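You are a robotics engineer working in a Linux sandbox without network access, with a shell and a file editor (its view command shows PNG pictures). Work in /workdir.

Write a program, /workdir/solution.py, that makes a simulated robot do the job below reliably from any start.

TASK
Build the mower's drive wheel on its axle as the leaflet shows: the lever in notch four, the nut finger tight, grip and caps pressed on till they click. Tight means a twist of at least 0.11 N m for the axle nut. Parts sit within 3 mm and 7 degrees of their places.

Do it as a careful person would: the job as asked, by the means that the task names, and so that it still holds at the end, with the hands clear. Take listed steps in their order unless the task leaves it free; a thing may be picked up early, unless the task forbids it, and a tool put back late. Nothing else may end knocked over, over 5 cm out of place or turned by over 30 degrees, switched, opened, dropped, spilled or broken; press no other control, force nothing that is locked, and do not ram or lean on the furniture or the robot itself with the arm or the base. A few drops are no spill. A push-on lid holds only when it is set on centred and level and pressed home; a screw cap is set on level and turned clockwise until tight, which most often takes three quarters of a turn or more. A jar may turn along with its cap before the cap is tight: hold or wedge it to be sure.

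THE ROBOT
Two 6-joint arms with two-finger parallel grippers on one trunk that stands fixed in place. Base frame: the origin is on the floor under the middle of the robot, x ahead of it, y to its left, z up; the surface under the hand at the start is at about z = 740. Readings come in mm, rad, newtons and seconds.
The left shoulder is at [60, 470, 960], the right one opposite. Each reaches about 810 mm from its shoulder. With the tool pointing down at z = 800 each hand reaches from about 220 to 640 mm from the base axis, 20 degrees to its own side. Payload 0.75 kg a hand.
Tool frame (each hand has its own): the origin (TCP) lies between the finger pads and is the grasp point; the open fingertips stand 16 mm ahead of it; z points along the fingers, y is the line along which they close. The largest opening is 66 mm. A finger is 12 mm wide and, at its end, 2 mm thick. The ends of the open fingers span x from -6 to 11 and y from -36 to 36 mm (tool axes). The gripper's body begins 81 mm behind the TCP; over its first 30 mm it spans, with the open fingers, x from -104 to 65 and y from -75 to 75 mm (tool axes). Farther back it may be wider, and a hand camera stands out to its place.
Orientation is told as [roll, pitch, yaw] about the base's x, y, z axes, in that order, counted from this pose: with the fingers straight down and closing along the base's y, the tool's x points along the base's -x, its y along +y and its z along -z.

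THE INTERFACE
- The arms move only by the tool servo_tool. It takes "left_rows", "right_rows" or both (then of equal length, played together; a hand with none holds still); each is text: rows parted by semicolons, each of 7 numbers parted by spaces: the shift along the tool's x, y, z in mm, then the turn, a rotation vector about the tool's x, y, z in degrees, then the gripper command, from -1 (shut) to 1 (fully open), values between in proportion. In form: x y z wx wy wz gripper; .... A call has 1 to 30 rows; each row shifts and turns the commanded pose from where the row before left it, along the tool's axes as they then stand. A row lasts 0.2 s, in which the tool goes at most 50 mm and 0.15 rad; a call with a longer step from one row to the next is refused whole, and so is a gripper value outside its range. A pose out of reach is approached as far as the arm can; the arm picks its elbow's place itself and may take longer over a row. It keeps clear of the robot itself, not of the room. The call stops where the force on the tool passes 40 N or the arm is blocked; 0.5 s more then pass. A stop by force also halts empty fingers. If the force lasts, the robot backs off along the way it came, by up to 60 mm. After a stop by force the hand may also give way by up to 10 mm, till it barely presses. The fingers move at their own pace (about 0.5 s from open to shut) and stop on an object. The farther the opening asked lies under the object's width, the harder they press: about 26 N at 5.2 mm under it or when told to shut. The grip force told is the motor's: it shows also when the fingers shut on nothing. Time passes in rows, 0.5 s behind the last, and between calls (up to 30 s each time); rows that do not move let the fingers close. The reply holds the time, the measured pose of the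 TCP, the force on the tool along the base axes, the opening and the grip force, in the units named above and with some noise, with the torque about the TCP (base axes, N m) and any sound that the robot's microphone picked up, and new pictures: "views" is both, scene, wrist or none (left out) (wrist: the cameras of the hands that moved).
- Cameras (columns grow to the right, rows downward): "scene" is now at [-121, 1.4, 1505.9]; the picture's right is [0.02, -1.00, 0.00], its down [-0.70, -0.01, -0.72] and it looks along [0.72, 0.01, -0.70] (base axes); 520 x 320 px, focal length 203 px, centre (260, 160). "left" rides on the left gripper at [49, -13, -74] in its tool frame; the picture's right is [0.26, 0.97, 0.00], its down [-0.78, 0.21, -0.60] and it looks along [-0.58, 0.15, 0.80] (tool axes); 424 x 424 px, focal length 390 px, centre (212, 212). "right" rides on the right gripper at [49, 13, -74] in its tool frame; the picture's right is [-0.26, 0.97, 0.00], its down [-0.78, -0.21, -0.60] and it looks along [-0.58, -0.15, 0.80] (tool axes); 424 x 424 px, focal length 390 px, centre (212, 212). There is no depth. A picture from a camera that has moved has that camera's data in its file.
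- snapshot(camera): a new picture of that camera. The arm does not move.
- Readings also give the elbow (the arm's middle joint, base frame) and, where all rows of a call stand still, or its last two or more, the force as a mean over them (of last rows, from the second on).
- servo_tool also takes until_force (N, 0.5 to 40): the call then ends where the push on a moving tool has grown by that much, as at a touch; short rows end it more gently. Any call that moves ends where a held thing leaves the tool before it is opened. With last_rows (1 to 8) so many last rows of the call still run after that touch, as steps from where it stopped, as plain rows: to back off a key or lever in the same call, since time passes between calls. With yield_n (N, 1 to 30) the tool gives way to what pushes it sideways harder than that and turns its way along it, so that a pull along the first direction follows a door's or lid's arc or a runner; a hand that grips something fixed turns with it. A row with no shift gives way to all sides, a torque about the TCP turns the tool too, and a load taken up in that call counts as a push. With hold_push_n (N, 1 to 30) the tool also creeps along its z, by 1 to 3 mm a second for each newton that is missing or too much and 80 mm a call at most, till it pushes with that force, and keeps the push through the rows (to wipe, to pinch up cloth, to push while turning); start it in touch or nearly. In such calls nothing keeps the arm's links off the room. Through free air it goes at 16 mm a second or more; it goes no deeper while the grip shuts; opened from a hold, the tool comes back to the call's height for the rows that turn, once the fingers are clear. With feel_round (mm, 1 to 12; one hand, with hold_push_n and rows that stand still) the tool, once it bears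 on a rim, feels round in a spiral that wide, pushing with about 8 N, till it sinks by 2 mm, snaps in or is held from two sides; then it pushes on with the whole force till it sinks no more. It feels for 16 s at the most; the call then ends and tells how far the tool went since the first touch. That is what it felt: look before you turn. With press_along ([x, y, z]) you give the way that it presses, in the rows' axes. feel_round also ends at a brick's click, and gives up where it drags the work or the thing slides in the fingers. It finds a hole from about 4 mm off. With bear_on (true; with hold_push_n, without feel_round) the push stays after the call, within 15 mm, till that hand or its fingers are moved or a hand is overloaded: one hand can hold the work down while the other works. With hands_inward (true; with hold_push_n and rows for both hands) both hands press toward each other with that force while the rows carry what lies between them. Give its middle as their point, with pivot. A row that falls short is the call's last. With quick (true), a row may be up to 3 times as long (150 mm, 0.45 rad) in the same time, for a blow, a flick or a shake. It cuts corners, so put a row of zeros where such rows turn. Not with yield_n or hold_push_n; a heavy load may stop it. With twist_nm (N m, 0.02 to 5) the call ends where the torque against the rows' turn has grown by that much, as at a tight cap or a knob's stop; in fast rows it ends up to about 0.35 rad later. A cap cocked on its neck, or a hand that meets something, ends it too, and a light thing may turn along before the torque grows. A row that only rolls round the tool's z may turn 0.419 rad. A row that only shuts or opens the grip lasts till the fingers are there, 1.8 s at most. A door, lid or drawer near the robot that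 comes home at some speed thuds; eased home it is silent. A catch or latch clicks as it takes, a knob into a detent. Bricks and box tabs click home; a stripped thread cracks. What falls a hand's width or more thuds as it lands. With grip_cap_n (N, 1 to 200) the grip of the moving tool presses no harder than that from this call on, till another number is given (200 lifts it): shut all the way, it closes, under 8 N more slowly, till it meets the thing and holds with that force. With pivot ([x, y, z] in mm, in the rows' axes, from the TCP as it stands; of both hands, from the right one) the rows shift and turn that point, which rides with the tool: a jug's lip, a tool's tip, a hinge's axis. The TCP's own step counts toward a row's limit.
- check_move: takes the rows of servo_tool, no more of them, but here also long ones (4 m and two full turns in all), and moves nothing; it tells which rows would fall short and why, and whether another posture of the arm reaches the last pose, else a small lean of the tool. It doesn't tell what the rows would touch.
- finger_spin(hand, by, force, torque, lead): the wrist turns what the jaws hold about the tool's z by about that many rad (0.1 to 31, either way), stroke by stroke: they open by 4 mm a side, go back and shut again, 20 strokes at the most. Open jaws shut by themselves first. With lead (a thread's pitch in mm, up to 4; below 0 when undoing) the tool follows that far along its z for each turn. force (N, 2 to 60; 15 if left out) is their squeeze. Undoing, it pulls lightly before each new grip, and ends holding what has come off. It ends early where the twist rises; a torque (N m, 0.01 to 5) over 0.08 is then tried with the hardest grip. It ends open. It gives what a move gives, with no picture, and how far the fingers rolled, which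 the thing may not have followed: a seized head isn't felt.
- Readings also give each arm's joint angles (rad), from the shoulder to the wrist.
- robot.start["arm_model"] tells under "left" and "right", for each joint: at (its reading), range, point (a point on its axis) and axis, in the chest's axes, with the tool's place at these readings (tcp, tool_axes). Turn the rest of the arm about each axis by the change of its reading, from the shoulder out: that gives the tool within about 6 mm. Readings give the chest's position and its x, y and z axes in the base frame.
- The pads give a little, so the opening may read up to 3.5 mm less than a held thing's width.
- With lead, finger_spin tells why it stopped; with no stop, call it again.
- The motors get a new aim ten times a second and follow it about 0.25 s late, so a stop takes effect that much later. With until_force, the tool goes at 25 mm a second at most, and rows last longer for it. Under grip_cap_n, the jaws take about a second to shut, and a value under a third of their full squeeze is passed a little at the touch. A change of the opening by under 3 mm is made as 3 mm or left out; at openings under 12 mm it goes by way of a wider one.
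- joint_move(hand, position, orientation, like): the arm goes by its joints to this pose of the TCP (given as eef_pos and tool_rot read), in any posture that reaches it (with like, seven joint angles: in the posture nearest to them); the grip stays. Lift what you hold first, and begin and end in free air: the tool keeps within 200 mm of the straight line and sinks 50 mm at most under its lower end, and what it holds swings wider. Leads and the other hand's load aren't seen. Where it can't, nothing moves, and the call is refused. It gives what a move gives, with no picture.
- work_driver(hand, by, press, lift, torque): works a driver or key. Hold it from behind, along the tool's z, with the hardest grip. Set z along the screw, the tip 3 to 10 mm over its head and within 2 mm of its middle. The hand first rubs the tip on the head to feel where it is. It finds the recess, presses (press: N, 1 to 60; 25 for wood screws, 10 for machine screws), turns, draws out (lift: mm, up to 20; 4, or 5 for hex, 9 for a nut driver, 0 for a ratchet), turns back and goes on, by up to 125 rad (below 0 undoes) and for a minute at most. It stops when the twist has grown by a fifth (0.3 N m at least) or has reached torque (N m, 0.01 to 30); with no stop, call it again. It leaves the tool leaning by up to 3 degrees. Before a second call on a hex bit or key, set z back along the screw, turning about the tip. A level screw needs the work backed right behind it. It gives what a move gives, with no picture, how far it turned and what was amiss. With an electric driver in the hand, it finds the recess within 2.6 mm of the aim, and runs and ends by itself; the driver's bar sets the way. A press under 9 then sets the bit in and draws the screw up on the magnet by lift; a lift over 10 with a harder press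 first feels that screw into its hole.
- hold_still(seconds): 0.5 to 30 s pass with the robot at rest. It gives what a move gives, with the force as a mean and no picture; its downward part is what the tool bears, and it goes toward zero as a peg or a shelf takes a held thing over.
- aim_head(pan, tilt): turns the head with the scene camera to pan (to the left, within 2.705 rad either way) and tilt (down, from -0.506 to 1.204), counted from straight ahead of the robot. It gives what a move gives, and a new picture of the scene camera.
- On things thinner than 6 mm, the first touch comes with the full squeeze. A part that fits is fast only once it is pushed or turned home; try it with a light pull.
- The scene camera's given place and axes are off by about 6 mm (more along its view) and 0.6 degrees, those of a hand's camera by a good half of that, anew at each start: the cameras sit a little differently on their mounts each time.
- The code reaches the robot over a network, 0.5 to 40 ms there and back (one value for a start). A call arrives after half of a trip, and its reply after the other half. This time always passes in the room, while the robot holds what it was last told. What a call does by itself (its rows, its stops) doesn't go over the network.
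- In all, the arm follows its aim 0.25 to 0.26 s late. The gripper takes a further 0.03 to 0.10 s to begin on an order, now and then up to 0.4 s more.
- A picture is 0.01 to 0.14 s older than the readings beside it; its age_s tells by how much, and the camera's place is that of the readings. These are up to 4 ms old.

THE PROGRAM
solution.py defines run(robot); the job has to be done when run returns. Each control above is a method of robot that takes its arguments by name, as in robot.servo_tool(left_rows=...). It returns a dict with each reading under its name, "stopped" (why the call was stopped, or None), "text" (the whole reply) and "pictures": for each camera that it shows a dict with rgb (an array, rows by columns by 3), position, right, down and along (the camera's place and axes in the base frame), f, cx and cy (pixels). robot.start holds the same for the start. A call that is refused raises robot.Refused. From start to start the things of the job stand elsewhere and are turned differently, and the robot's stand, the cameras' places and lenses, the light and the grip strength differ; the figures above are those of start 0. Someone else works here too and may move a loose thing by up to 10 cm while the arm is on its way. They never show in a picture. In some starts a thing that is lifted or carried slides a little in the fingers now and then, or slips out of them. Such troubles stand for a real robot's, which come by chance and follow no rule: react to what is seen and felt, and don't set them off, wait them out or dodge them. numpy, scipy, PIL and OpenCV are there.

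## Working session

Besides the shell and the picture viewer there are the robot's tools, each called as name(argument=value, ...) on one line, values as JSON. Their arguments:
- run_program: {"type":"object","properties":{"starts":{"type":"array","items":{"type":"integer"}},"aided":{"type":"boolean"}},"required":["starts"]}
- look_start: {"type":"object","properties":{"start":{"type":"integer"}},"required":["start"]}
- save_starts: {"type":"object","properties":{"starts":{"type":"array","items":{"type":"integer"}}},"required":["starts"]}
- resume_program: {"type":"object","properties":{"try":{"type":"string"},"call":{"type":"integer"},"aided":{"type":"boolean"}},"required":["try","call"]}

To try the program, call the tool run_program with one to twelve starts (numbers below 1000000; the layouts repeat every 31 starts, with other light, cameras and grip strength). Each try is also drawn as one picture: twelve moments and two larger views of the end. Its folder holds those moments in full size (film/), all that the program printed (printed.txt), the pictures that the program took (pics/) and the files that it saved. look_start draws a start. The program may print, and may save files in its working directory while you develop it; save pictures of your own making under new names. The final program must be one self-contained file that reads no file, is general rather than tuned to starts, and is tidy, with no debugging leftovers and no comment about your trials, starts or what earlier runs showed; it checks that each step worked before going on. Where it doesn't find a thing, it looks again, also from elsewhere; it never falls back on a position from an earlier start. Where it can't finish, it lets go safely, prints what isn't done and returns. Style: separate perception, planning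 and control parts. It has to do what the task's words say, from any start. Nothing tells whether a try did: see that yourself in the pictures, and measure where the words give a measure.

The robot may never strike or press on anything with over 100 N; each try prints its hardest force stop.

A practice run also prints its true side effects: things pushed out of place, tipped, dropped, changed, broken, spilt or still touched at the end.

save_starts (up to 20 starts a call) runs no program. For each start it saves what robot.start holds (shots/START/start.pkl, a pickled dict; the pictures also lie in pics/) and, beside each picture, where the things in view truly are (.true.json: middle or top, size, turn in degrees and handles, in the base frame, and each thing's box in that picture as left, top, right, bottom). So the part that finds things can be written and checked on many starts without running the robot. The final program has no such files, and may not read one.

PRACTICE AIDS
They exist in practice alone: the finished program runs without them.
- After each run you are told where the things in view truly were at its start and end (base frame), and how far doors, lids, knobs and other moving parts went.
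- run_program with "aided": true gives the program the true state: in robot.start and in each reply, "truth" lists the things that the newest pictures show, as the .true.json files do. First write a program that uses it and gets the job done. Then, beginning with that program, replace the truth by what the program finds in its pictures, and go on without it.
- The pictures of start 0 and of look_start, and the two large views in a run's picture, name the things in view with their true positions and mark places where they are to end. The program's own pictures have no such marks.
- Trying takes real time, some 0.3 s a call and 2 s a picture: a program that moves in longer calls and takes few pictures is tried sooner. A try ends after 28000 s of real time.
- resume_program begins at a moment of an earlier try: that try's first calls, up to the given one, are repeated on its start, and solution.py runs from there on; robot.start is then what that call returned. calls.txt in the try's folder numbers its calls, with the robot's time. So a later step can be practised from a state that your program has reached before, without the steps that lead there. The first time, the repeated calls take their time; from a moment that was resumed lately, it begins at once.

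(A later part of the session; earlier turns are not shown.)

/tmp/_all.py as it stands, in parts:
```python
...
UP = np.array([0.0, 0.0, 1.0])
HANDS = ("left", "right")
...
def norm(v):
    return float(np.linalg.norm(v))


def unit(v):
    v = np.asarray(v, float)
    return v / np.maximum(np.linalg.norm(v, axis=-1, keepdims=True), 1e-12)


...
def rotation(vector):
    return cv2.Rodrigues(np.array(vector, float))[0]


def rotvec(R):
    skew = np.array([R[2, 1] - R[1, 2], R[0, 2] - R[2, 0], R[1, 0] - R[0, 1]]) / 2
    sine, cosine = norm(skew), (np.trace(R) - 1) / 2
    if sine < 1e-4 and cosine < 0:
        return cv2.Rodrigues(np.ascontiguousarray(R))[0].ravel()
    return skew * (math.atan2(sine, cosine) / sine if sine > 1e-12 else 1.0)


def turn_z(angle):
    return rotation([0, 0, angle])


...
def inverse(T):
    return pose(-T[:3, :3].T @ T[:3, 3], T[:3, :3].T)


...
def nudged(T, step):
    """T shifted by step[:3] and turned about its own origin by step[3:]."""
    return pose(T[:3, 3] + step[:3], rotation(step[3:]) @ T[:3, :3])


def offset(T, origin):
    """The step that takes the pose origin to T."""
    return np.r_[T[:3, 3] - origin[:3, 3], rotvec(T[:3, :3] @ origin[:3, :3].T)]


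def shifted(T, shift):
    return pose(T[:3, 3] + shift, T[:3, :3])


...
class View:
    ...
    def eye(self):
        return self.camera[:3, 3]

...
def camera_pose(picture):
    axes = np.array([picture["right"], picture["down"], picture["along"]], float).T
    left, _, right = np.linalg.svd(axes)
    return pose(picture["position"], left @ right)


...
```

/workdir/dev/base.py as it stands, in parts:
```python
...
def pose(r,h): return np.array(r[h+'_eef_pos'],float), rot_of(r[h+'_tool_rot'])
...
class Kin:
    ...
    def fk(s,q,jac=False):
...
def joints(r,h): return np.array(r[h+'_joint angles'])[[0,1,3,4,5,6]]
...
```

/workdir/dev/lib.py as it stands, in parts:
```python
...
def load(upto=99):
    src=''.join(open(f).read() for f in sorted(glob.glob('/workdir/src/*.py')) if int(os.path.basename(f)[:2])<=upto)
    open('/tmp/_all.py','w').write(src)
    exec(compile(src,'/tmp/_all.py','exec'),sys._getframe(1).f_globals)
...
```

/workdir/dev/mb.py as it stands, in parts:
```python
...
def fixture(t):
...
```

```bash
cd /workdir/dev; cat > err1.py <<'E'
from lib import *
load(20)
from base import Kin,joints,pose as rpose
from scipy.optimize import least_squares
data=pickle.load(open('fixposes.pkl','rb'))
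def gather(run,h):
    log,ql=pickle.load(open(f'/workdir/runs/{run}/log.pkl','rb'))
    st=log[0][2];K=Kin(st['arm_model'][h],np.array(st['chest position']))
    D=[];prev=None
    for (hh,qc,qm,r) in ql:
        if hh!=h: continue
        if h in r.get('pictures',{}):
            c=camera_pose(r['pictures'][h])
            for n,cam,T,s in data:
                if run in n and norm(cam[:3,3]-c[:3,3])<0.2:
                    p,R=rpose(r,h);tool=pose(p,R);_,_,J=K.fk(qm,True)
                    D.append(dict(q=qm,qc=qc,dq=qm-prev,tool=tool,cam=cam,T=T,J=J,mount=inverse(tool)@cam,qr=joints(r,h)))
        prev=qm
    return K,D
def gtorque(K,q,masses=((0,.79,0),(1,.79,0),(2,.32,0),(3,.41,0),(4,.12,0),(5,.65,0))):
    p,R,J=K.fk(q,True)
    Rr=np.eye(3);t=np.zeros(3);P=[]
    for i in range(6):
        P.append(Rr@K.pt[i]+t);Ri=rotation(K.ax[i]*(q[i]-K.q0[i]));t=t+Rr@(K.pt[i]-Ri@K.pt[i]);Rr=Rr@Ri
    com=[P[0],P[1]+0.7*(P[2]-P[1]),P[2]+.5*(P[3]-P[2]),P[3]+.5*(P[4]-P[3]),P[4]+.5*(P[5]-P[4]),P[5]+.15*(p-P[5])-R[:,0]*15]
    m=[0,.79,.32,.41,.12,.65];tau=np.zeros(6)
    for j in range(6):
        for k in range(j,6): tau[j]+=np.cross(com[k]-P[j],[0,0,-9.81*m[k]])@J[3:,j]/1000
    return tau
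if __name__=='__main__':
  for run,h in(('007_start3','right'),('007_start17','left')):
    K,D=gather(run,h);print(run,len(D))
    print('mount',np.mean([d['mount'][:3,3] for d in D],0),np.std([d['mount'][:3,3] for d in D],0))
    print('ik-vs-read joints',np.mean([d['q']-d['qr'] for d in D],0)*1000,np.std([d['q']-d['qr'] for d in D],0)*1000)
    for d in D: d['tau']=gtorque(K,d['q'])
    print('tau',np.mean([d['tau'] for d in D],0),np.std([d['tau'] for d in D],0))
    for mode in('off','off+sag','off+sag+play','off+sag+play+dir'):
        def res(x,full=False):
            F=pose([x[0],x[1],740],turn_z(-math.pi/2+x[2]));r=[]
            for d in D:
                dq=x[10:16].copy()
                if 'sag' in mode: dq+=x[16:22]*d['tau']
                if 'play' in mode: dq+=x[22:28]*np.tanh(d['tau']/0.05)
                if 'dir' in mode: dq+=x[28:34]*np.sign(d['dq'])
                cam=nudged(d['tool'],d['J']@dq)@d['mount']@pose(x[4:7],rotation(x[7:10]))
                rel=inverse(d['cam'])@d['T'];rel[:3,3]*=1+x[3]
                r.append(offset(cam@rel,F))
            r=np.array(r)
            if full: return r
            return np.r_[(r/[.5,.5,.5,.003,.003,.003]).ravel(),x[3]/.02,x[4:7]/4,x[7:10]/.006,x[10:16]/.05,x[16:]/.03]
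        s=least_squares(res,np.r_[D[0]['T'][:2,3],np.zeros(32)]);x=s.x;r=res(x,True)
        print(mode,'rms',r[:,:3].std(0),np.degrees(r[:,3:].std(0)),'fix',x[:2],np.degrees(x[2]).round(2),'scale',x[3].round(4),'cam',x[4:7],np.degrees(x[7:10]))
        print('   off',x[10:16]*1000,'sag',x[16:22]*1000,'play',x[22:28]*1000,'dir',x[28:]*1000)
E
time python3 err1.py
```

```text
007_start3 36
mount [ 48.34  12.68 -74.39] [0.38 0.33 0.23]
ik-vs-read joints [ 0.21 -0.68  0.3  -0.3   0.62  0.18] [0.73 0.96 1.12 0.97 1.11 0.9 ]
tau [ 0.    6.84  3.34  0.   -0.05  0.  ] [0.   1.23 0.14 0.15 0.15 0.01]
off rms [0.19 0.22 0.2 ] [0.04 0.05 0.06] fix [ 476.95 -191.96] -3.71 scale 0.0332 cam [ 1.3  -3.54 -1.23] [ 0.18 -0.05 -0.1 ]
   off [-52.98   6.09  -6.7  -38.03 -26.12   1.82] sag [0. 0. 0. 0. 0. 0.] play [0. 0. 0. 0. 0. 0.] dir [0. 0. 0. 0. 0. 0.]
off+sag rms [0.17 0.15 0.13] [0.05 0.04 0.04] fix [ 468.22 -179.77] -1.99 scale 0.032 cam [ 1.38 -3.79 -0.62] [ 0.17 -0.1  -0.03]
   off [-22.69   8.95 -11.3  -37.59 -24.51   0.51] sag [ -0.    -0.27   0.49   4.9    2.87 -10.75] play [0. 0. 0. 0. 0. 0.] dir [0. 0. 0. 0. 0. 0.]
off+sag+play rms [0.16 0.15 0.13] [0.05 0.04 0.04] fix [ 468.63 -180.31] -2.06 scale 0.0322 cam [ 1.38 -3.78 -0.7 ] [ 0.17 -0.1  -0.03]
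   off [-24.11   6.63  -8.3  -37.61 -24.57   0.4 ] sag [-0.   -0.27  0.5   5.36  5.71  0.03] play [ 0.    2.39 -2.99 -0.12 -0.5  -1.16] dir [0. 0. 0. 0. 0. 0.]
off+sag+play+dir rms [0.16 0.14 0.12] [0.05 0.04 0.04] fix [ 467.17 -178.31] -1.77 scale 0.0319 cam [ 1.36 -3.77 -0.66] [ 0.17 -0.09 -0.03]
   off [-19.1    7.22  -8.58 -37.54 -24.71   0.4 ] sag [-0.   -0.36  0.57  5.65  5.07  0.02] play [-0.    2.6  -3.09 -0.04 -0.44 -1.04] dir [-0.03  0.16  0.08  0.16 -0.02  0.08]
007_start17 34
mount [ 48.99 -12.43 -74.09] [0.41 0.34 0.22]
ik-vs-read joints [ 0.14  0.9  -1.9   0.07  0.57  0.35] [0.69 1.32 2.45 1.04 1.67 1.14]
tau [ 0.    8.46  3.67 -0.01  0.16 -0.  ] [0.   0.74 0.08 0.19 0.08 0.01]
off rms [0.15 0.13 0.23] [0.05 0.08 0.04] fix [551.11  32.25] -0.45 scale 0.0308 cam [-5.59  1.58  6.96] [-0.18 -0.11 -0.06]
   off [ 12.41   5.32  -6.52 -12.09 -13.39  -9.24] sag [0. 0. 0. 0. 0. 0.] play [0. 0. 0. 0. 0. 0.] dir [0. 0. 0. 0. 0. 0.]
off+sag rms [0.13 0.12 0.21] [0.04 0.05 0.04] fix [553.95  35.87] -0.06 scale 0.0308 cam [-5.57  1.18  7.46] [-0.21 -0.12 -0.04]
   off [  5.35   4.98  -6.77 -12.06 -12.03  -9.1 ] sag [-0.   -0.15  0.27  4.9  -0.86  3.23] play [0. 0. 0. 0. 0. 0.] dir [0. 0. 0. 0. 0. 0.]
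off+sag+play rms [0.14 0.12 0.21] [0.04 0.05 0.03] fix [554.09  36.04] -0.04 scale 0.0307 cam [-5.56  1.17  7.47] [-0.21 -0.12 -0.04]
   off [  5.01   3.68  -5.04 -12.07 -11.98  -9.14] sag [-0.   -0.15  0.28  5.19 -0.79 -0.06] play [-0.    1.32 -1.81 -0.07 -0.03  0.43] dir [0. 0. 0. 0. 0. 0.]
off+sag+play+dir rms [0.14 0.12 0.2 ] [0.04 0.05 0.03] fix [554.38  36.35] -0.01 scale 0.0308 cam [-5.55  1.2   7.43] [-0.21 -0.12 -0.04]
   off [  4.35   3.97  -4.78 -12.01 -11.8   -9.26] sag [ 0.   -0.18  0.14  5.02 -0.91 -0.05] play [-0.    1.43 -1.72 -0.07 -0.22  0.35] dir [0.01 0.12 0.16 0.   0.08 0.16]
real	0m3.325s
user	0m3.410s
sys	0m0.104s
```

```bash
cd /workdir
cat > src/05_kin.py <<'E'

def turn_y(angle):
    c, s = math.cos(angle), math.sin(angle)
    return np.array([[c, 0, s], [0, 1, 0], [-s, 0, c]])


def tool_axes(yaw, lean=0.0):
    """Fingers down, closing level; `lean` swings the fingertips toward the heading `yaw`."""
    return turn_z(yaw) @ turn_y(math.pi - lean)


class Linkage:
    """Kinematics of one arm: yaw, two pitch joints and a roll-pitch-roll wrist. Zero points straight up."""

    def __init__(self, model, chest):
        point, at = np.array(model["point"], float), model["at"]
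        self.shoulder = np.round(point[1] + chest)
        upper = point[3] - point[1]
        self.upper, self.fore = norm(upper), norm(point[5] - point[3])
        self.hand = norm(np.array(model["tcp"]) - point[5])
        self.crank = math.atan2(math.hypot(upper[0], upper[1]) * math.copysign(1, upper[:2] @ (point[5] - point[1])[:2]),
                                upper[2]) - at[1]
        self.limits = np.array(model["range"], float)[[0, 1, 3, 4, 5, 6]]

    def chain(self, q):
        """The tool's pose, and a point on each joint's axis with that axis."""
        base = turn_z(q[0])
        fore = base @ turn_y(q[1] + q[2])
        rolled = fore @ turn_z(q[3])
        R = rolled @ turn_y(q[4]) @ turn_z(q[5])
        elbow = self.shoulder + base @ turn_y(q[1] + self.crank)[:, 2] * self.upper
        wrist = elbow + fore[:, 2] * self.fore
        points = np.array([self.shoulder, self.shoulder, elbow, wrist, wrist, wrist])
        axes = np.array([UP, base[:, 1], base[:, 1], fore[:, 2], rolled[:, 1], R[:, 2]])
        return pose(wrist + R[:, 2] * self.hand, R), points, axes

    def tool(self, q):
        return self.chain(q)[0]

    def rates(self, q):
        T, points, axes = self.chain(q)
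        return np.vstack([np.cross(axes, T[:3, 3] - points).T, axes.T])

    def joints(self, T):
        """The joint angles for a tool pose; beyond reach, those of the stretched arm."""
        x, y, z = T[:3, 3] - T[:3, 2] * self.hand - self.shoulder
        out = math.hypot(x, y)
        bend = math.acos(min(1.0, (out * out + z * z - self.upper ** 2 - self.fore ** 2) / (2 * self.upper * self.fore)))
        raised = math.atan2(out, z) - math.atan2(self.fore * math.sin(bend), self.upper + self.fore * math.cos(bend))
        yaw = math.atan2(y, x)
        M = (turn_z(yaw) @ turn_y(raised + bend)).T @ T[:3, :3]
        return np.array([yaw, raised - self.crank, bend + self.crank, math.atan2(M[1, 2], M[0, 2]),
                         math.acos(min(1.0, max(-1.0, M[2, 2]))), math.atan2(M[2, 1], -M[2, 0])])

E
cat > dev/t1.py <<'E'
from lib import *
load(20)
from base import pose as rpose,joints
for s in range(6):
  st=pickle.load(open(f'/workdir/shots/{s}/start.pkl','rb'))
  for h in HANDS:
    L=Linkage(st['arm_model'][h],np.array(st['chest position']));T=pose(*rpose(st,h));q=L.joints(T)
    print(h,L.shoulder,np.array([L.upper,L.fore,L.hand,L.crank*1000]),(abs(q)-abs(joints(st,h)))*1000,norm(offset(L.tool(q),T)).__round__(6),(inverse(T)@camera_pose(st['pictures'][h]))[:3,3],st['pictures'][h]['f'])
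E
cd dev; python3 t1.py
```

```text
left [ 60. 470. 960.] [305.88 299.96 199.72 195.98] [-0.17 -0.41  0.47 -0.55 -0.82  1.6 ] 0.0 [ 49.47 -13.03 -74.08] 389.9
right [  60. -470.  960.] [305.85 299.99 199.72 196.05] [-0.15 -1.57  2.49  0.52 -2.14 -0.2 ] 0.0 [ 48.3   12.55 -74.49] 389.9
left [ 60. 470. 960.] [305.81 300.01 199.81 195.98] [-0.35 -0.16 -0.39  1.15  0.05  1.54] 0.0 [ 47.97 -11.93 -74.43] 389.9
right [  60. -470.  960.] [305.84 300.04 199.8  195.88] [ -0.15  15.49 -29.82   1.98  14.52  -0.08] 0.0 [ 49.06  12.75 -74.65] 389.9
left [ 60. 470. 960.] [305.88 300.   199.71 195.88] [ 0.78 -0.82  2.16  1.89 -1.63  0.8 ] 0.0 [ 48.65 -12.43 -74.37] 389.9
right [  60. -470.  960.] [305.89 299.98 199.71 195.9 ] [ 1.49 -0.42  0.32  0.97 -0.59  1.65] 0.0 [ 48.57  12.58 -74.5 ] 389.9
left [ 60. 470. 960.] [305.9  299.99 199.72 195.94] [-0.65 -0.36  0.96 -1.34 -1.13 -0.53] 0.0 [ 49.19 -13.41 -74.12] 389.9
right [  60. -470.  960.] [305.82 300.   199.71 195.96] [-0.56  0.48  0.72  0.37 -1.44 -0.57] 0.0 [ 48.22  12.92 -74.59] 389.9
left [ 60. 470. 960.] [305.9  299.98 199.72 195.86] [ 0.63 -0.95  1.63  1.29 -1.26  1.6 ] 0.0 [ 48.22 -12.21 -73.92] 389.9
right [  60. -470.  960.] [305.9  299.99 199.71 196.02] [-0.75 -0.98 -0.12  0.73 -0.46 -1.14] 0.0 [ 49.44  13.06 -74.09] 389.9
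left [ 60. 470. 960.] [305.81 299.97 199.71 196.19] [ 0.64  1.46 -0.38 -1.28 -0.7   1.76] 0.0 [ 48.11 -12.43 -74.15] 389.9
right [  60. -470.  960.] [305.82 300.05 199.72 195.95] [-1.25  0.28 -0.22  0.27  0.53  0.74] 0.0 [ 49.24  13.01 -74.42] 389.9
```

```bash
cd /workdir/dev; cat > err2.py <<'E'
from err1 import *
for run,h in(('007_start3','right'),('007_start17','left')):
    K,D=gather(run,h)
    st=pickle.load(open(f'/workdir/runs/{run}/log.pkl','rb'))[0][0][2]
    L=Linkage(st['arm_model'][h],np.array(st['chest position']))
    M0=D[0]['mount'];M=nudged(M0,np.mean([offset(d['mount'],M0) for d in D],0))
    print(M.round(4).tolist(),np.std([offset(d['mount'],M0) for d in D],0)*[1,1,1,1000,1000,1000])
    print('dq tool-vs-cam',np.array([L.joints(d['tool'])-L.joints(d['cam']@inverse(M)) for d in D[:8]])*1000)
    for mode in('cam','tool','joint'):
        m=np.array([1,1,1,1,1,1] if h=='right' else [-1,1,1,-1,1,-1])
        def res(x,full=False):
            F=pose([x[0],x[1],740],turn_z(-math.pi/2+x[2]));r=[]
            for d in D:
                tool={'cam':d['cam']@inverse(M),'tool':d['tool'],'joint':L.tool(d['qr']*m)}[mode]
                cam=nudged(tool,L.rates(d['qr']*m)@x[10:16])@M@pose(x[4:7],rotation(x[7:10]))
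                rel=inverse(d['cam'])@d['T'];rel[:3,3]*=1+x[3]
                r.append(offset(cam@rel,F))
            r=np.array(r)
            if full: return r
            return np.r_[(r/[.3,.3,.3,.001,.001,.001]).ravel(),x[3]/.02,x[4:7]/4,x[7:10]/.006,x[10:16]/.02]
        s=least_squares(res,np.r_[D[0]['T'][:2,3],np.zeros(14)]);x=s.x;r=res(x,True)
        print(mode,'rms',r[:,:3].std(0),np.degrees(r[:,3:].std(0)),'fix',x[:2],np.degrees(x[2]).round(2),'scale',x[3].round(4),'cam',x[4:7],np.degrees(x[7:10]),x[10:]*1000)
E
python3 err2.py
```

```text
[[-0.2562, -0.7757, -0.5768, 48.3406], [0.9666, -0.2057, -0.1528, 12.6841], [-0.0001, -0.5967, 0.8025, -74.3866], [0.0, 0.0, 0.0, 1.0]] [0.38 0.33 0.23 0.69 0.66 0.76]
dq tool-vs-cam [[ 0.91 -1.75  1.53 -0.81 -0.34  1.38]
 [ 0.17 -0.87  2.49  0.45 -2.03 -0.12]
 [ 0.69 -1.29  1.46 -0.18 -0.4   1.55]
 [ 1.33  0.5  -0.77 -0.04  1.28  2.41]
 [ 0.87  0.09 -0.22  0.58 -0.37  1.01]
 [ 0.16  0.29 -0.84  1.11  0.62 -0.19]
 [ 0.4   0.09  1.21 -0.   -0.53 -0.37]
 [ 2.05 -0.01 -0.3  -1.42  1.82  3.36]]
cam rms [0.22 0.24 0.24] [0.03 0.04 0.05] fix [ 479.39 -194.87] -4.2 scale 0.0335 cam [ 1.26 -3.62 -1.11] [ 0.18  0.06 -0.28] [-61.05   6.16  -7.65 -37.52 -25.31   6.05]
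tool rms [0.22 0.26 0.22] [0.05 0.06 0.06] fix [ 476.56 -192.03] -3.81 scale 0.0342 cam [ 1.55 -4.05 -1.33] [ 0.18 -0.02 -0.2 ] [-54.08   5.07  -6.81 -37.13 -25.43   4.12]
joint rms [0.31 0.35 0.47] [0.05 0.06 0.08] fix [ 478.78 -194.53] -4.18 scale 0.0324 cam [ 1.41 -3.93 -0.74] [ 0.12  0.13 -0.34] [-60.57   5.93  -7.81 -37.45 -24.82   8.42]
[[0.2549, -0.7758, -0.5772, 48.9909], [0.967, 0.2049, 0.1516, -12.4298], [0.0007, -0.5968, 0.8024, -74.0915], [0.0, 0.0, 0.0, 1.0]] [0.41 0.34 0.22 0.57 0.84 0.65]
dq tool-vs-cam [[ 0.66  0.39 -0.72 -1.38 -0.64  1.72]
 [-0.92  0.03 -0.3   0.47  0.93 -1.04]
 [-0.53  1.19 -1.76 -0.04  0.11 -0.66]
 [-1.3   2.7  -3.87  2.92  0.47 -3.46]
 [-0.24 -1.42  3.41 -0.45 -3.12 -0.7 ]
 [-1.01 -2.87  4.8   0.29 -3.18  0.18]
 [-0.49  1.15 -2.62  1.06  1.39 -0.93]
 [-2.12 -1.52  3.1   2.36 -1.74 -2.57]]
cam rms [0.16 0.16 0.3 ] [0.05 0.06 0.04] fix [548.49  29.17] -0.79 scale 0.0307 cam [-5.83  1.49  7.19] [-0.16  0.   -0.16] [-18.15   5.    -6.64  11.35 -13.23  12.19]
tool rms [0.21 0.24 0.26] [0.07 0.07 0.05] fix [546.5  26.3] -0.95 scale 0.0303 cam [-6.56  1.69  7.61] [-0.16  0.03 -0.15] [-22.21   5.02  -6.84  10.77 -13.13  11.4 ]
joint rms [0.38 0.47 0.49] [0.07 0.06 0.08] fix [551.34  31.55] -0.39 scale 0.0286 cam [-6.25  1.67  8.13] [-0.18 -0.01 -0.12] [-11.52   4.99  -6.77  10.82 -13.81  10.34]
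```

```bash
cd /workdir/dev; cat > an2.py <<'E'
from lib import *
load(20)
from base import pose as rpose,joints
for run in('006_start3','006_start6'):
    log,ql=pickle.load(open(f'/workdir/runs/{run}/log.pkl','rb'));st=log[0][2];h='right'
    L=Linkage(st['arm_model'][h],np.array(st['chest position']))
    E=[];Tq=[]
    for e in log[3:]:
        r=e[2];q=L.joints(pose(*rpose(r,h)));qc=L.joints(pose(*e[3][h]))
        E.append(qc-q);Tq.append(L.rates(q).T@np.r_[np.array(r[h+'_contact_force'])/1000,r[h+'_wrist_torque']])
    E=np.array(E)*1000;Tq=np.array(Tq)
    for j in range(6):
        a,b=np.polyfit(E[:,j],Tq[:,j],1);print(j,'K Nm/rad %.1f'%(a*1000),'zero at %.1f mrad'%(-b/a),'resid %.3f Nm'%np.std(Tq[:,j]-a*E[:,j]-b),'range',np.percentile(Tq[:,j],[5,95]),np.percentile(E[:,j],[5,95]))
print(log[-1][2].keys())
E
python3 an2.py
```

```text
0 K Nm/rad -24.3 zero at 0.8 mrad resid 0.256 Nm range [-0.42  0.45] [-3.01  4.5 ]
1 K Nm/rad -13.6 zero at 0.4 mrad resid 0.422 Nm range [-0.7  0.8] [-25.36  12.69]
2 K Nm/rad -21.7 zero at 0.4 mrad resid 0.775 Nm range [-1.15  1.43] [-13.02   9.37]
3 K Nm/rad -3.3 zero at 4.6 mrad resid 0.106 Nm range [-0.17  0.17] [2.59 9.52]
4 K Nm/rad -23.9 zero at 3.4 mrad resid 0.450 Nm range [-0.86  0.81] [-8.72 12.62]
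5 K Nm/rad -0.6 zero at -2.2 mrad resid 0.019 Nm range [-0.03  0.03] [-6.78  6.05]
0 K Nm/rad -10.0 zero at -0.1 mrad resid 0.248 Nm range [-0.4   0.43] [-2.55  5.6 ]
1 K Nm/rad -15.0 zero at 2.0 mrad resid 0.471 Nm range [-0.7   1.01] [-26.03  12.29]
2 K Nm/rad -76.0 zero at -6.8 mrad resid 0.833 Nm range [-1.3   1.71] [-16.5   -0.96]
3 K Nm/rad -5.6 zero at -3.4 mrad resid 0.099 Nm range [-0.18  0.16] [-6.67  2.11]
4 K Nm/rad -54.9 zero at 5.3 mrad resid 0.517 Nm range [-1.05  1.06] [-1.85 11.01]
5 K Nm/rad -0.7 zero at 4.6 mrad resid 0.022 Nm range [-0.03  0.03] [-3.38  7.35]
dict_keys(['stopped', 'text', 'clock', 'left_eef_pos', 'left_tool_rot', 'left_contact_force', 'left_wrist_torque', 'left_gripper_width', 'left_grasp_force', 'left_joint angles', 'left_elbow', 'right_eef_pos', 'right_tool_rot', 'right_contact_force', 'right_wrist_torque', 'right_gripper_width', 'right_grasp_force', 'right_joint angles', 'right_elbow', "right joints allow a turn about the tool's z of", 'chest position', 'chest axes', 'head pan, tilt', 'pictures'])
```

```bash
cd /workdir; cat > src/50_arm.py <<'E'

# ====================================================================== control: the arms

OPENING = 66.0


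class Trouble(Exception):
    """A step did not work out; the message says what was seen or felt."""


def read_pose(reading, side):
    roll, pitch, yaw = reading[side + "_tool_rot"]
    return pose(reading[side + "_eef_pos"], turn_z(yaw) @ turn_y(pitch) @ rotation([roll, 0, 0]) @ turn_y(math.pi))


def eased(length, step):
    """Shares of a way, from rest to rest, with no step longer than `step`."""
    count = max(1, math.ceil(length / step))
    speeds = np.minimum(1, (np.minimum(np.arange(count + 2), np.arange(count + 2)[::-1]) + 1) / 2)
    return np.cumsum(speeds) / speeds.sum() if count > 1 else np.array([1.0])


class Arm:
    """One arm. Poses are true ones: the readings corrected by the calibration.

    The joints stop short of their aim, so each aim is led by a margin that is learnt for both directions.
    """

    SLACK = np.array([0.0025, 0.017, 0.006, 0.003, 0.0045, 0.0025])

    def __init__(self, rig, side):
        self.rig, self.side = rig, side
        start = rig.reading
        self.linkage = Linkage(start["arm_model"][side], np.array(start["chest position"]))
        self.aim = read_pose(start, side)
        self.trim = np.zeros(6)
        self.mount = inverse(self.aim) @ camera_pose(start["pictures"][side])
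        self.lead = np.array([-self.SLACK, self.SLACK])
        self.way = np.zeros(6)
        self.opening = OPENING

    @property
    def read_joints(self):
        return self.linkage.joints(read_pose(self.rig.reading, self.side))

    @property
    def joints(self):
        return self.read_joints + self.trim

    @property
    def tool(self):
        return self.linkage.tool(self.joints)

    @property
    def width(self):
        return float(self.rig.reading[self.side + "_gripper_width"])

    def play(self, aims, rest=0, **options):
        """Sends the aims as rows, then `rest` rows that stand still. True unless the robot stopped the move."""
        steps, last = [], self.aim
        for aim in aims:
            step = offset(aim, last)
            count = max(1, math.ceil(max(norm(step[:3]) / 48, norm(step[3:]) / 0.145)))
            steps += [nudged(last, step * (i + 1) / count) for i in range(count)]
            last = aim
        steps += [last] * rest
        for first in range(0, len(steps), 30):
            rows = []
            for aim in steps[first:first + 30]:
                step = inverse(self.aim) @ aim
                numbers = np.r_[step[:3, 3], np.degrees(rotvec(step[:3, :3])), 2 * self.opening / OPENING - 1]
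                rows.append(" ".join(f"{n:.4f}" for n in numbers))
                self.aim = aim
            if self.rig.call("servo_tool", **{self.side + "_rows": ";".join(rows)}, **options)["stopped"]:
                self.take_over()
                return False
        return True

    def take_over(self):
        """After a stop the robot aims at where the tool stands."""
        self.aim, self.way = read_pose(self.rig.reading, self.side), np.zeros(6)

    def follow(self, goals, free=True, rest=1, **options):
        """Takes the joints through the goals. In free air the margins are learnt from where they end."""
        start = turning = self.joints
        aims, margin = [], self.linkage.joints(self.aim) - self.read_joints
        for goal in goals:
            change = goal - turning
            moves = (change * self.way > 0) | (abs(change) > 0.0012)
            self.way = np.where(moves, np.sign(change), self.way)
            turning = np.where(moves, goal, turning)
            margin = np.where(moves, np.where(self.way > 0, self.lead[1], self.lead[0]), margin)
            aims.append(self.linkage.tool(turning - self.trim + margin))
        if not self.play(aims, rest, **options):
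            return False
        if free:
            miss = np.clip(turning - self.joints, -0.02, 0.02) * (abs(self.joints - start) > 0.004)
            self.lead += miss * np.array([np.where(self.way < 0, 0.5, 0.2), np.where(self.way > 0, 0.5, 0.2)])
        return True

    def slide(self, goal, step=12.0, **options):
        """A straight move."""
        start = self.tool
        change = offset(goal, start)
        shares = eased(max(norm(change[:3]), norm(change[3:]) * 200), step)
        return self.follow([self.linkage.joints(nudged(start, change * s)) for s in shares], **options)

    def sweep(self, goal, step=40.0, **options):
        """A move by the joints."""
        start = self.joints
        change = self.linkage.joints(goal) - start
        length = np.max(abs(change) * (600, 600, 500, 330, 330, 300))
        return self.follow([start + change * s for s in eased(length, step)], **options)

    def set_opening(self, opening, rest=3):
        self.opening = float(np.clip(opening, 0, OPENING))
        self.play([], rest)


class Rig:
    """The robot with its newest reading."""

    def __init__(self, robot):
        self.robot, self.reading = robot, robot.start
        self.arms = {side: Arm(self, side) for side in HANDS}

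    def call(self, name, **arguments):
        self.reading = getattr(self.robot, name)(**arguments)
        return self.reading

E
cat > dev/devtail.py <<'E'

import pickle as _pk, traceback as _tb
np.set_printoptions(precision=2,suppress=True,linewidth=200)
LOG=[]
class Spy:
    def __init__(s,robot): s._r=robot;s.start=robot.start;s.Refused=robot.Refused;LOG.append(('start',{},robot.start));s.n=0
    def __getattr__(s,name):
        f=getattr(s._r,name)
        def g(**kw):
            r=f(**kw);s.n+=1;LOG.append((name,kw,r));return r
        return g
def savelog(): _pk.dump(LOG,open('log.pkl','wb'))
E
cat > dev/exp1.py <<'E'
def look_pose(arm,target,dist,yaw,lean):
    R=tool_axes(yaw,lean);c=arm.mount[:3,3]
    return pose(np.array(target)-R@(c-unit(c)*dist),R)
def ok(arm,T):
    q=arm.linkage.joints(T);return q[2]>.55 and q[4]>.3 and abs(q[5])<2.9 and q[4]<2.1 and q[1]<1.15
def run(robot):
    rig=Rig(Spy(robot));L,R=rig.arms['left'],rig.arms['right']
    T={t['name']:t for t in robot.start['truth']};s3=abs(T['drive wheel']['centre'][1]-174)<3
    L.sweep(pose([250,420,950],tool_axes(0)));R.sweep(pose([250,-420,950],tool_axes(0)))
    a=R if s3 else L;sg=1 if s3 else -1
    a.trim=np.array([-20,6,-7.6,-37.5,-25.3,3] if s3 else [-5,5,-6.6,11.3,-13.2,12])/1000
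    def shot(tag):
        r=rig.call('snapshot',camera=a.side);LOG.append(('tag',tag,a.tool,a.width))
    a.sweep(pose([350,-560,850] if s3 else [420,400,850],tool_axes(0 if not s3 else -.8,-.2)))
    for w in(66,55,45,35,28,22,17,12,0,66):
        a.set_opening(w,5);shot('finger')
    things=[('sleeve',(272,-130,750),150),('bearing',(329,-269,745),150),('cap',(260,-652,745),150)] if s3 else [('nut',(358,236,745),150),('washer',(400,405,750),150),('sleeve',(370,123,750),150),('bearing',(412,56,745),150),('wheel',(588,306,770),290),('wheel',(588,306,785),170)]
    for name,c,dist in things:
        d=np.array(c)-a.linkage.shoulder;az=math.atan2(d[1],d[0])
        a.sweep(pose(np.array(c)+[-60,0,130],tool_axes(az,.2)))
        for dy,lean in((0,-.45),(.5,0),(-.5,0.1),(0,.4)):
            P=look_pose(a,c,dist+(30 if lean>.3 else 0),az+dy,lean)
            if ok(a,P): a.sweep(P,rest=2);shot(name);print(name,offset(a.tool,P)[:3])
    # fine positioning test
    rng=np.random.default_rng(0)
    for lean in(0.0,.4):
      c=np.array([440,-120.,880] if s3 else [480,120,880.]);d=c-a.linkage.shoulder;az=math.atan2(d[1],d[0])
      for k in range(10):
        P=pose(c+rng.normal(size=3)*[8,8,2],tool_axes(az,lean));a.sweep(shifted(P,UP*50));a.slide(P)
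        e=[offset(a.tool,P)[:3]]
        for i in range(3): a.slide(P);e.append(offset(a.tool,P)[:3])
        a.slide(shifted(P,-UP*10),step=4);e.append(offset(a.tool,P)[:3]+UP*10)
        e=np.array(e)@turn_z(az);print(lean,np.round(e,1).tolist(),(a.lead*1000).round().astype(int).tolist() if k%5==4 else '')
    savelog()
E
cat > mk.sh <<'E'
#!/bin/bash
cd /workdir; cat src/*.py > solution.py; for f in "$@"; do cat dev/$f.py >> solution.py; done; python3 -m py_compile solution.py
E
chmod +x mk.sh; ./mk.sh devtail exp1
```

```text
(no output)
```

run_program(starts=[3,17], aided=true)

```text
start 3: the program crashed; ended at 14 s after 5 calls; force stops 0; side effects: none; picture: runs/008_start3/film.png
truly, at the start (base frame, mm): bronze bushing middle [458.0, -300.0, 748.0], turned -77.0 degrees; height lever middle [402.0, -586.0, 753.0], turned 28.0 degrees; dust shield middle [572.0, -351.0, 747.0], turned -67.0 degrees; pinion gear middle [358.0, -471.0, 747.0], turned -13.0 degrees; ball bearing middle [407.0, 55.0, 744.0], turned 113.0 degrees; drive wheel middle [574.0, 174.0, 763.0], turned -175.0 degrees; steel washer middle [300.0, 205.0, 755.0], turned -90.0 degrees; lever grip middle [459.0, -446.0, 751.0], turned 49.0 degrees; axle nut middle [391.0, 99.0, 745.0], turned 167.0 degrees; hub cap middle [594.0, -205.0, 758.0], turned 138.0 degrees; leaflet middle [806.0, -153.0, 873.0], turned -90.0 degrees
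truly, at the end (base frame, mm): height lever middle [402.0, -586.0, 753.0], turned 28.0 degrees; dust shield middle [572.0, -351.0, 747.0], turned -67.0 degrees; pinion gear middle [358.0, -471.0, 747.0], turned -13.0 degrees; ball bearing middle [407.0, 55.0, 744.0], turned 113.0 degrees; drive wheel middle [574.0, 174.0, 763.0], turned -175.0 degrees; steel washer middle [300.0, 205.0, 755.0], turned -90.0 degrees; pinion cap middle [292.0, -597.0, 744.0], turned 96.0 degrees; axle nut middle [391.0, 99.0, 745.0], turned 167.0 degrees; hub cap middle [594.0, -205.0, 758.0], turned 138.0 degrees; sump cover middle [352.0, -864.0, 766.0], turned -90.0 degrees; camshaft middle [520.0, -860.0, 784.0], turned -140.0 degrees
Traceback (most recent call last):
  File "solution.py", line 620, in run
    a.set_opening(w,5);shot('finger')
                       ~~~~^^^^^^^^^^
  File "solution.py", line 617, in shot
    r=rig.call('snapshot',camera=a.side);LOG.append(('tag',tag,a.tool,a.width))
                                                               ^^^^^^
  File "solution.py", line 514, in tool
    return self.linkage.tool(self.joints)
                             ^^^^^^^^^^^
  File "solution.py", line 510, in joints
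    return self.read_joints + self.trim
           ^^^^^^^^^^^^^^^^
  File "solution.py", line 506, in read_joints
    return self.linkage.joints(read_pose(self.rig.reading, self.side))
                               ~~~~~~~~~^^^^^^^^^^^^^^^^^^^^^^^^^^^^^
  File "solution.py", line 474, in read_pose
    roll, pitch, yaw = reading[side + "_tool_rot"]
                       ~~~~~~~^^^^^^^^^^^^^^^^^^^^
KeyError: 'right_tool_rot'

start 17: the program crashed; ended at 14 s after 5 calls; force stops 0; side effects: none; picture: runs/008_start17/film.png
truly, at the start (base frame, mm): height lever middle [670.0, -217.0, 753.0], turned 4.0 degrees; dust shield middle [465.0, -402.0, 747.0], turned -88.0 degrees; bronze washer middle [405.0, -250.0, 755.0], turned -90.0 degrees; pinion gear middle [468.0, -85.0, 747.0], turned 72.0 degrees; ball bearing middle [397.0, -43.0, 744.0], turned -170.0 degrees; ball bearing middle [412.0, 56.0, 744.0], turned 146.0 degrees; spacer sleeve middle [370.0, 123.0, 750.0], turned -69.0 degrees; drive wheel middle [588.0, 306.0, 763.0], turned -20.0 degrees; lever grip middle [387.0, -112.0, 751.0], turned -88.0 degrees; pinion cap middle [556.0, -375.0, 744.0], turned -50.0 degrees; axle nut middle [358.0, 236.0, 745.0], turned 177.0 degrees; hub cap middle [666.0, -44.0, 758.0], turned -12.0 degrees
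truly, at the end (base frame, mm): bronze bushing middle [560.0, -464.0, 748.0], turned 6.0 degrees; height lever middle [670.0, -217.0, 753.0], turned 4.0 degrees; dust shield middle [465.0, -402.0, 747.0], turned -88.0 degrees; pinion gear middle [468.0, -85.0, 747.0], turned 72.0 degrees; ball bearing middle [397.0, -43.0, 744.0], turned -170.0 degrees; ball bearing middle [412.0, 56.0, 744.0], turned 146.0 degrees; spacer sleeve middle [370.0, 123.0, 750.0], turned -69.0 degrees; drive wheel middle [588.0, 306.0, 763.0], turned -20.0 degrees; steel washer middle [400.0, 405.0, 755.0], turned -90.0 degrees; lever grip middle [387.0, -112.0, 751.0], turned -88.0 degrees; pinion cap middle [556.0, -375.0, 744.0], turned -50.0 degrees; hub cap middle [666.0, -44.0, 758.0], turned -12.0 degrees; sump cover middle [452.0, -664.0, 766.0], turned -90.0 degrees; crank gear middle [600.0, -570.0, 751.0], turned -55.0 degrees
Traceback (most recent call last):
  File "solution.py", line 620, in run
    a.set_opening(w,5);shot('finger')
                       ~~~~^^^^^^^^^^
  File "solution.py", line 617, in shot
    r=rig.call('snapshot',camera=a.side);LOG.append(('tag',tag,a.tool,a.width))
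                                                               ^^^^^^
  File "solution.py", line 514, in tool
    return self.linkage.tool(self.joints)
                             ^^^^^^^^^^^
  File "solution.py", line 510, in joints
    return self.read_joints + self.trim
           ^^^^^^^^^^^^^^^^
  File "solution.py", line 506, in read_joints
    return self.linkage.joints(read_pose(self.rig.reading, self.side))
                               ~~~~~~~~~^^^^^^^^^^^^^^^^^^^^^^^^^^^^^
  File "solution.py", line 474, in read_pose
    roll, pitch, yaw = reading[side + "_tool_rot"]
                       ~~~~~~~^^^^^^^^^^^^^^^^^^^^
KeyError: 'left_tool_rot'
```

```bash
cd /workdir; sed -i "s/r=rig.call('snapshot',camera=a.side);/a.play([],1,views='wrist');/; s/('cap',(260,-652,745),150)/('cap',(280,-620,745),170)/" dev/exp1.py; ./mk.sh devtail exp1
```

```text
(no output)
```

run_program(starts=[3,17], aided=true)

```text
start 3: the program ran to its end; ended at 253 s after 164 calls; force stops 0; side effects: none; picture: runs/009_start3/film.png
truly, at the start (base frame, mm): bronze bushing middle [458.0, -300.0, 748.0], turned -77.0 degrees; height lever middle [402.0, -586.0, 753.0], turned 28.0 degrees; dust shield middle [572.0, -351.0, 747.0], turned -67.0 degrees; pinion gear middle [358.0, -471.0, 747.0], turned -13.0 degrees; ball bearing middle [407.0, 55.0, 744.0], turned 113.0 degrees; drive wheel middle [574.0, 174.0, 763.0], turned -175.0 degrees; steel washer middle [300.0, 205.0, 755.0], turned -90.0 degrees; lever grip middle [459.0, -446.0, 751.0], turned 49.0 degrees; axle nut middle [391.0, 99.0, 745.0], turned 167.0 degrees; hub cap middle [594.0, -205.0, 758.0], turned 138.0 degrees; leaflet middle [806.0, -153.0, 873.0], turned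 -90.0 degrees
truly, at the end (base frame, mm): height lever middle [402.0, -586.0, 753.0], turned 28.0 degrees; dust shield middle [572.0, -351.0, 747.0], turned -67.0 degrees; pinion gear middle [358.0, -471.0, 747.0], turned -13.0 degrees; ball bearing middle [407.0, 55.0, 744.0], turned 113.0 degrees; drive wheel middle [574.0, 174.0, 763.0], turned -175.0 degrees; steel washer middle [300.0, 205.0, 755.0], turned -90.0 degrees; axle nut middle [391.0, 99.0, 745.0], turned 167.0 degrees; leaflet middle [806.0, -153.0, 873.0], turned -90.0 degrees
sleeve [ 4.57 -1.21 -4.26]
sleeve [ 1.79 -0.95 -2.07]
sleeve [ 4.93 -3.99  0.82]
bearing [ 0.59  0.72 -1.12]
bearing [0.85 1.59 1.15]
bearing [-0.68  1.27  1.21]
cap [ 2.99  6.12 -0.28]
cap [2.39 4.42 0.27]
cap [ 1.36  1.44 -0.65]
0.0 [[1.4, -3.9, 2.8], [0.4, -3.7, 0.5], [0.1, -2.3, -0.5], [0.1, -1.3, -1.1], [0.9, -1.4, 1.2]] 
0.0 [[-1.1, -2.3, 0.5], [1.4, -1.9, 0.0], [-0.5, -1.5, -1.6], [1.1, -1.5, 1.2], [1.5, -1.3, 2.3]] 
0.0 [[1.1, -1.2, 0.7], [-1.3, -1.6, -3.8], [-1.1, -1.5, -2.2], [0.0, -1.6, -0.3], [-1.2, -1.2, 0.5]] 
0.0 [[1.4, -0.6, 5.8], [0.5, -0.7, -0.1], [0.5, -0.7, -0.2], [0.4, -0.8, -0.2], [1.0, -1.0, 2.2]] 
0.0 [[-0.1, -1.4, -2.7], [1.0, -1.0, -0.0], [0.7, -1.0, -0.9], [-1.4, -1.3, -0.8], [-0.2, -1.3, 1.3]] [[-4, -31, 3, -13, -12, -4], [0, -1, 15, 5, -3, -2]]
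0.0 [[0.2, -3.5, 3.4], [-0.2, -1.9, 0.7], [-0.6, -1.6, -1.9], [-0.6, -1.6, -1.9], [-0.5, -0.5, -0.3]] 
0.0 [[1.7, -0.3, 0.6], [0.4, -0.3, -0.2], [-0.2, -0.3, 0.6], [0.5, -0.3, 1.3], [-0.0, -0.7, 0.4]] 
0.0 [[-0.6, -1.2, 1.1], [-0.8, -1.4, -0.0], [0.3, -1.2, 0.0], [0.1, -1.0, -0.0], [-0.3, -1.3, -0.9]] 
0.0 [[-0.4, -1.5, -0.5], [-0.0, -1.2, -2.1], [0.7, -1.0, 0.9], [0.8, -0.9, 1.3], [-0.3, -1.0, 0.6]] 
0.0 [[0.2, -0.6, 1.4], [0.8, -0.6, -1.3], [1.0, 0.3, 2.7], [0.0, 0.3, 1.4], [0.9, 0.0, 0.2]] [[-1, -37, 9, -13, -10, -5], [1, 1, 19, 6, -6, -3]]
0.4 [[0.2, -2.7, -0.5], [-0.6, -1.2, -1.2], [-0.9, -0.2, -1.6], [-0.7, 0.7, 0.6], [-2.6, -1.8, -1.0]] 
0.4 [[-0.4, -2.4, 2.7], [-0.5, -1.9, 0.6], [-0.4, -0.9, 0.4], [-0.4, 0.0, 0.1], [1.2, -0.2, -0.1]] 
0.4 [[1.7, 1.4, 2.0], [0.7, -0.4, 0.8], [0.4, -0.4, 0.4], [0.2, -0.4, 0.2], [1.1, -0.5, 1.2]] 
0.4 [[1.2, 0.9, 0.1], [0.5, 0.0, -0.1], [0.4, -0.9, 0.0], [0.2, -1.1, 0.1], [-0.7, -0.4, 1.6]] 
0.4 [[1.4, -1.8, 0.4], [0.1, -0.2, 0.0], [-1.5, 0.1, -0.7], [-1.7, 0.4, -1.8], [0.6, -0.3, 0.6]] [[-1, -31, 3, 11, -7, -6], [1, 7, 9, 10, -2, -4]]
0.4 [[1.1, 0.4, 0.3], [-0.8, 0.6, 0.6], [-0.1, 1.1, 1.1], [0.1, 0.1, 0.7], [0.2, -1.5, 0.6]] 
0.4 [[0.6, -0.2, 2.0], [0.1, -0.2, -0.1], [-0.9, -0.1, -2.7], [0.1, 0.3, 0.0], [0.5, 0.8, -1.4]] 
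0.4 [[1.0, 0.6, 0.5], [0.8, 0.6, 0.2], [0.8, 0.6, 0.1], [0.9, 0.7, 0.1], [1.3, -0.4, 2.9]] 
0.4 [[0.7, 2.1, 2.0], [0.5, 0.1, 0.1], [0.5, -0.0, 0.0], [0.5, -0.0, 0.2], [0.5, -0.1, 0.8]] 
0.4 [[-0.0, -2.2, 1.1], [-0.1, -1.9, 0.8], [-0.3, -1.9, 0.5], [-0.4, -1.2, 0.2], [0.4, -0.4, -0.0]] [[-3, -26, 2, 13, -13, -11], [0, 9, 12, 14, -6, -9]]

start 17: the program ran to its end; ended at 286 s after 185 calls; force stops 0; side effects: none; picture: runs/009_start17/film.png
truly, at the start (base frame, mm): height lever middle [670.0, -217.0, 753.0], turned 4.0 degrees; dust shield middle [465.0, -402.0, 747.0], turned -88.0 degrees; bronze washer middle [405.0, -250.0, 755.0], turned -90.0 degrees; pinion gear middle [468.0, -85.0, 747.0], turned 72.0 degrees; ball bearing middle [397.0, -43.0, 744.0], turned -170.0 degrees; ball bearing middle [412.0, 56.0, 744.0], turned 146.0 degrees; spacer sleeve middle [370.0, 123.0, 750.0], turned -69.0 degrees; drive wheel middle [588.0, 306.0, 763.0], turned -20.0 degrees; lever grip middle [387.0, -112.0, 751.0], turned -88.0 degrees; pinion cap middle [556.0, -375.0, 744.0], turned -50.0 degrees; axle nut middle [358.0, 236.0, 745.0], turned 177.0 degrees; hub cap middle [666.0, -44.0, 758.0], turned -12.0 degrees
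truly, at the end (base frame, mm): bronze bushing middle [560.0, -464.0, 748.0], turned 6.0 degrees; height lever middle [670.0, -217.0, 753.0], turned 4.0 degrees; dust shield middle [465.0, -402.0, 747.0], turned -88.0 degrees; pinion gear middle [468.0, -85.0, 747.0], turned 72.0 degrees; ball bearing middle [397.0, -43.0, 744.0], turned -170.0 degrees; ball bearing middle [412.0, 56.0, 744.0], turned 146.0 degrees; spacer sleeve middle [370.0, 123.0, 750.0], turned -69.0 degrees; drive wheel middle [588.0, 306.0, 763.0], turned -20.0 degrees; lever grip middle [387.0, -112.0, 751.0], turned -88.0 degrees; pinion cap middle [556.0, -375.0, 744.0], turned -50.0 degrees; hub cap middle [666.0, -44.0, 758.0], turned -12.0 degrees; sump cover middle [452.0, -664.0, 766.0], turned -90.0 degrees; leaflet middle [882.0, -25.0, 873.0], turned -90.0 degrees; crank gear middle [600.0, -570.0, 751.0], turned -55.0 degrees
]
washer [-0.82 -0.66 -0.75]
sleeve [2.91 0.97 0.2 ]
sleeve [-0.15  1.62 -2.2 ]
sleeve [ 0.38 -0.69 -0.12]
bearing [ 0.55 -0.18 -0.66]
bearing [-0.51  1.13 -3.33]
bearing [0.14 0.04 0.49]
wheel [-0.36 -0.33 -0.12]
wheel [ 0.45  0.8  -0.74]
wheel [-1.48 -1.04  3.2 ]
wheel [ 0.75 -0.76 -1.41]
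wheel [-1.34 -0.98 -4.2 ]
wheel [ 0.07 -0.87  1.11]
0.0 [[1.4, 0.5, 2.6], [0.6, -0.5, -0.8], [0.2, -0.4, -1.3], [0.0, -0.4, -1.3], [0.4, -0.0, 1.9]] 
0.0 [[0.2, -0.1, 2.4], [0.1, -0.1, 0.7], [0.1, -0.2, 0.5], [0.0, -0.4, 0.2], [0.1, -0.4, 0.9]] 
0.0 [[0.6, 3.0, 2.3], [-1.6, 0.1, -1.5], [0.9, -1.3, 1.3], [0.2, 0.3, 0.4], [-0.1, -0.2, -0.5]] 
0.0 [[1.0, -1.1, 2.9], [0.1, -0.9, 0.1], [-0.5, -0.9, 0.3], [-0.3, -0.7, 0.4], [-0.2, -0.5, 1.4]] 
0.0 [[0.3, -1.3, 1.6], [0.7, -1.6, 0.4], [0.6, -1.5, 0.7], [0.5, -1.3, 0.8], [0.4, -0.9, 1.8]] [[-3, -34, 3, 5, -8, -4], [2, 3, 14, 14, -2, 3]]
0.0 [[1.2, 2.5, 1.4], [-1.6, -0.4, -2.0], [0.1, 0.7, -0.9], [0.9, -0.5, 0.4], [1.2, -0.0, 2.0]] 
0.0 [[-0.9, 0.9, 1.6], [0.2, 0.2, -0.4], [0.5, 0.3, 0.5], [0.5, 0.1, -0.8], [-0.5, 0.2, 1.4]] 
0.0 [[0.8, 0.6, 1.3], [-0.2, -0.7, -1.1], [-0.2, -0.9, -1.1], [-0.2, -0.2, -0.8], [0.1, 1.1, -0.4]] 
0.0 [[0.3, 0.0, 1.8], [-0.3, -0.2, -0.3], [-0.1, -1.2, 0.0], [-0.2, -1.1, -0.6], [0.5, -1.0, 1.0]] 
0.0 [[-0.3, -1.6, 1.4], [1.5, -1.6, 1.3], [1.7, -1.0, 1.0], [0.5, -0.3, -1.6], [0.7, 0.1, 1.6]] [[-3, -38, 11, 5, -12, -4], [1, -2, 23, 9, -7, 1]]
0.4 [[-0.9, 0.8, 1.5], [-1.3, 0.4, -1.4], [-1.1, 0.3, -1.3], [-0.9, 0.2, -1.1], [-1.4, 0.3, 0.8]] 
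0.4 [[-0.0, 0.4, 0.8], [-0.0, 0.2, -0.7], [0.3, -0.4, -0.3], [-0.1, 0.6, -0.1], [0.3, 0.8, 0.2]] 
0.4 [[0.9, 0.5, -0.1], [0.8, 0.3, -0.3], [1.2, 0.1, -0.1], [-0.6, -0.2, 0.2], [0.2, -0.8, 0.8]] 
0.4 [[2.1, 0.6, 1.7], [1.8, 0.3, 1.2], [1.7, 0.5, 1.3], [1.5, 0.5, 1.4], [0.6, 0.6, -0.0]] 
0.4 [[-0.4, 0.1, 0.7], [-0.6, -0.1, -0.5], [-0.8, -0.1, -0.8], [0.6, -0.5, 0.1], [0.1, -0.8, 1.5]] [[-2, -34, 1, 8, -10, -4], [1, 4, 16, 9, 0, -1]]
0.4 [[0.9, -0.3, -0.2], [0.1, -0.1, -1.4], [0.0, -0.2, -1.3], [-0.1, -0.2, -1.2], [-0.1, -1.0, 0.2]] 
0.4 [[-1.2, -0.3, 0.1], [1.4, 0.3, 1.1], [-0.3, 0.2, -2.0], [-0.0, 0.6, -0.7], [-1.1, 1.0, -3.2]] 
0.4 [[1.6, -0.0, 1.9], [0.9, -0.8, -0.2], [-1.6, -0.2, -1.8], [0.5, 0.2, 0.5], [-1.0, 0.2, -1.1]] 
0.4 [[0.1, 0.3, 1.4], [0.2, 0.2, -0.7], [-0.7, 0.0, -0.9], [0.4, 0.1, 0.5], [-0.8, -0.1, -0.4]] 
0.4 [[-0.2, 1.1, 0.5], [-0.5, 0.1, -1.1], [-0.7, 0.1, -1.4], [0.9, -0.3, 0.7], [-1.0, -0.8, -2.0]] [[-3, -34, 1, 12, -10, -3], [1, 3, 15, 10, -1, -7]]
```

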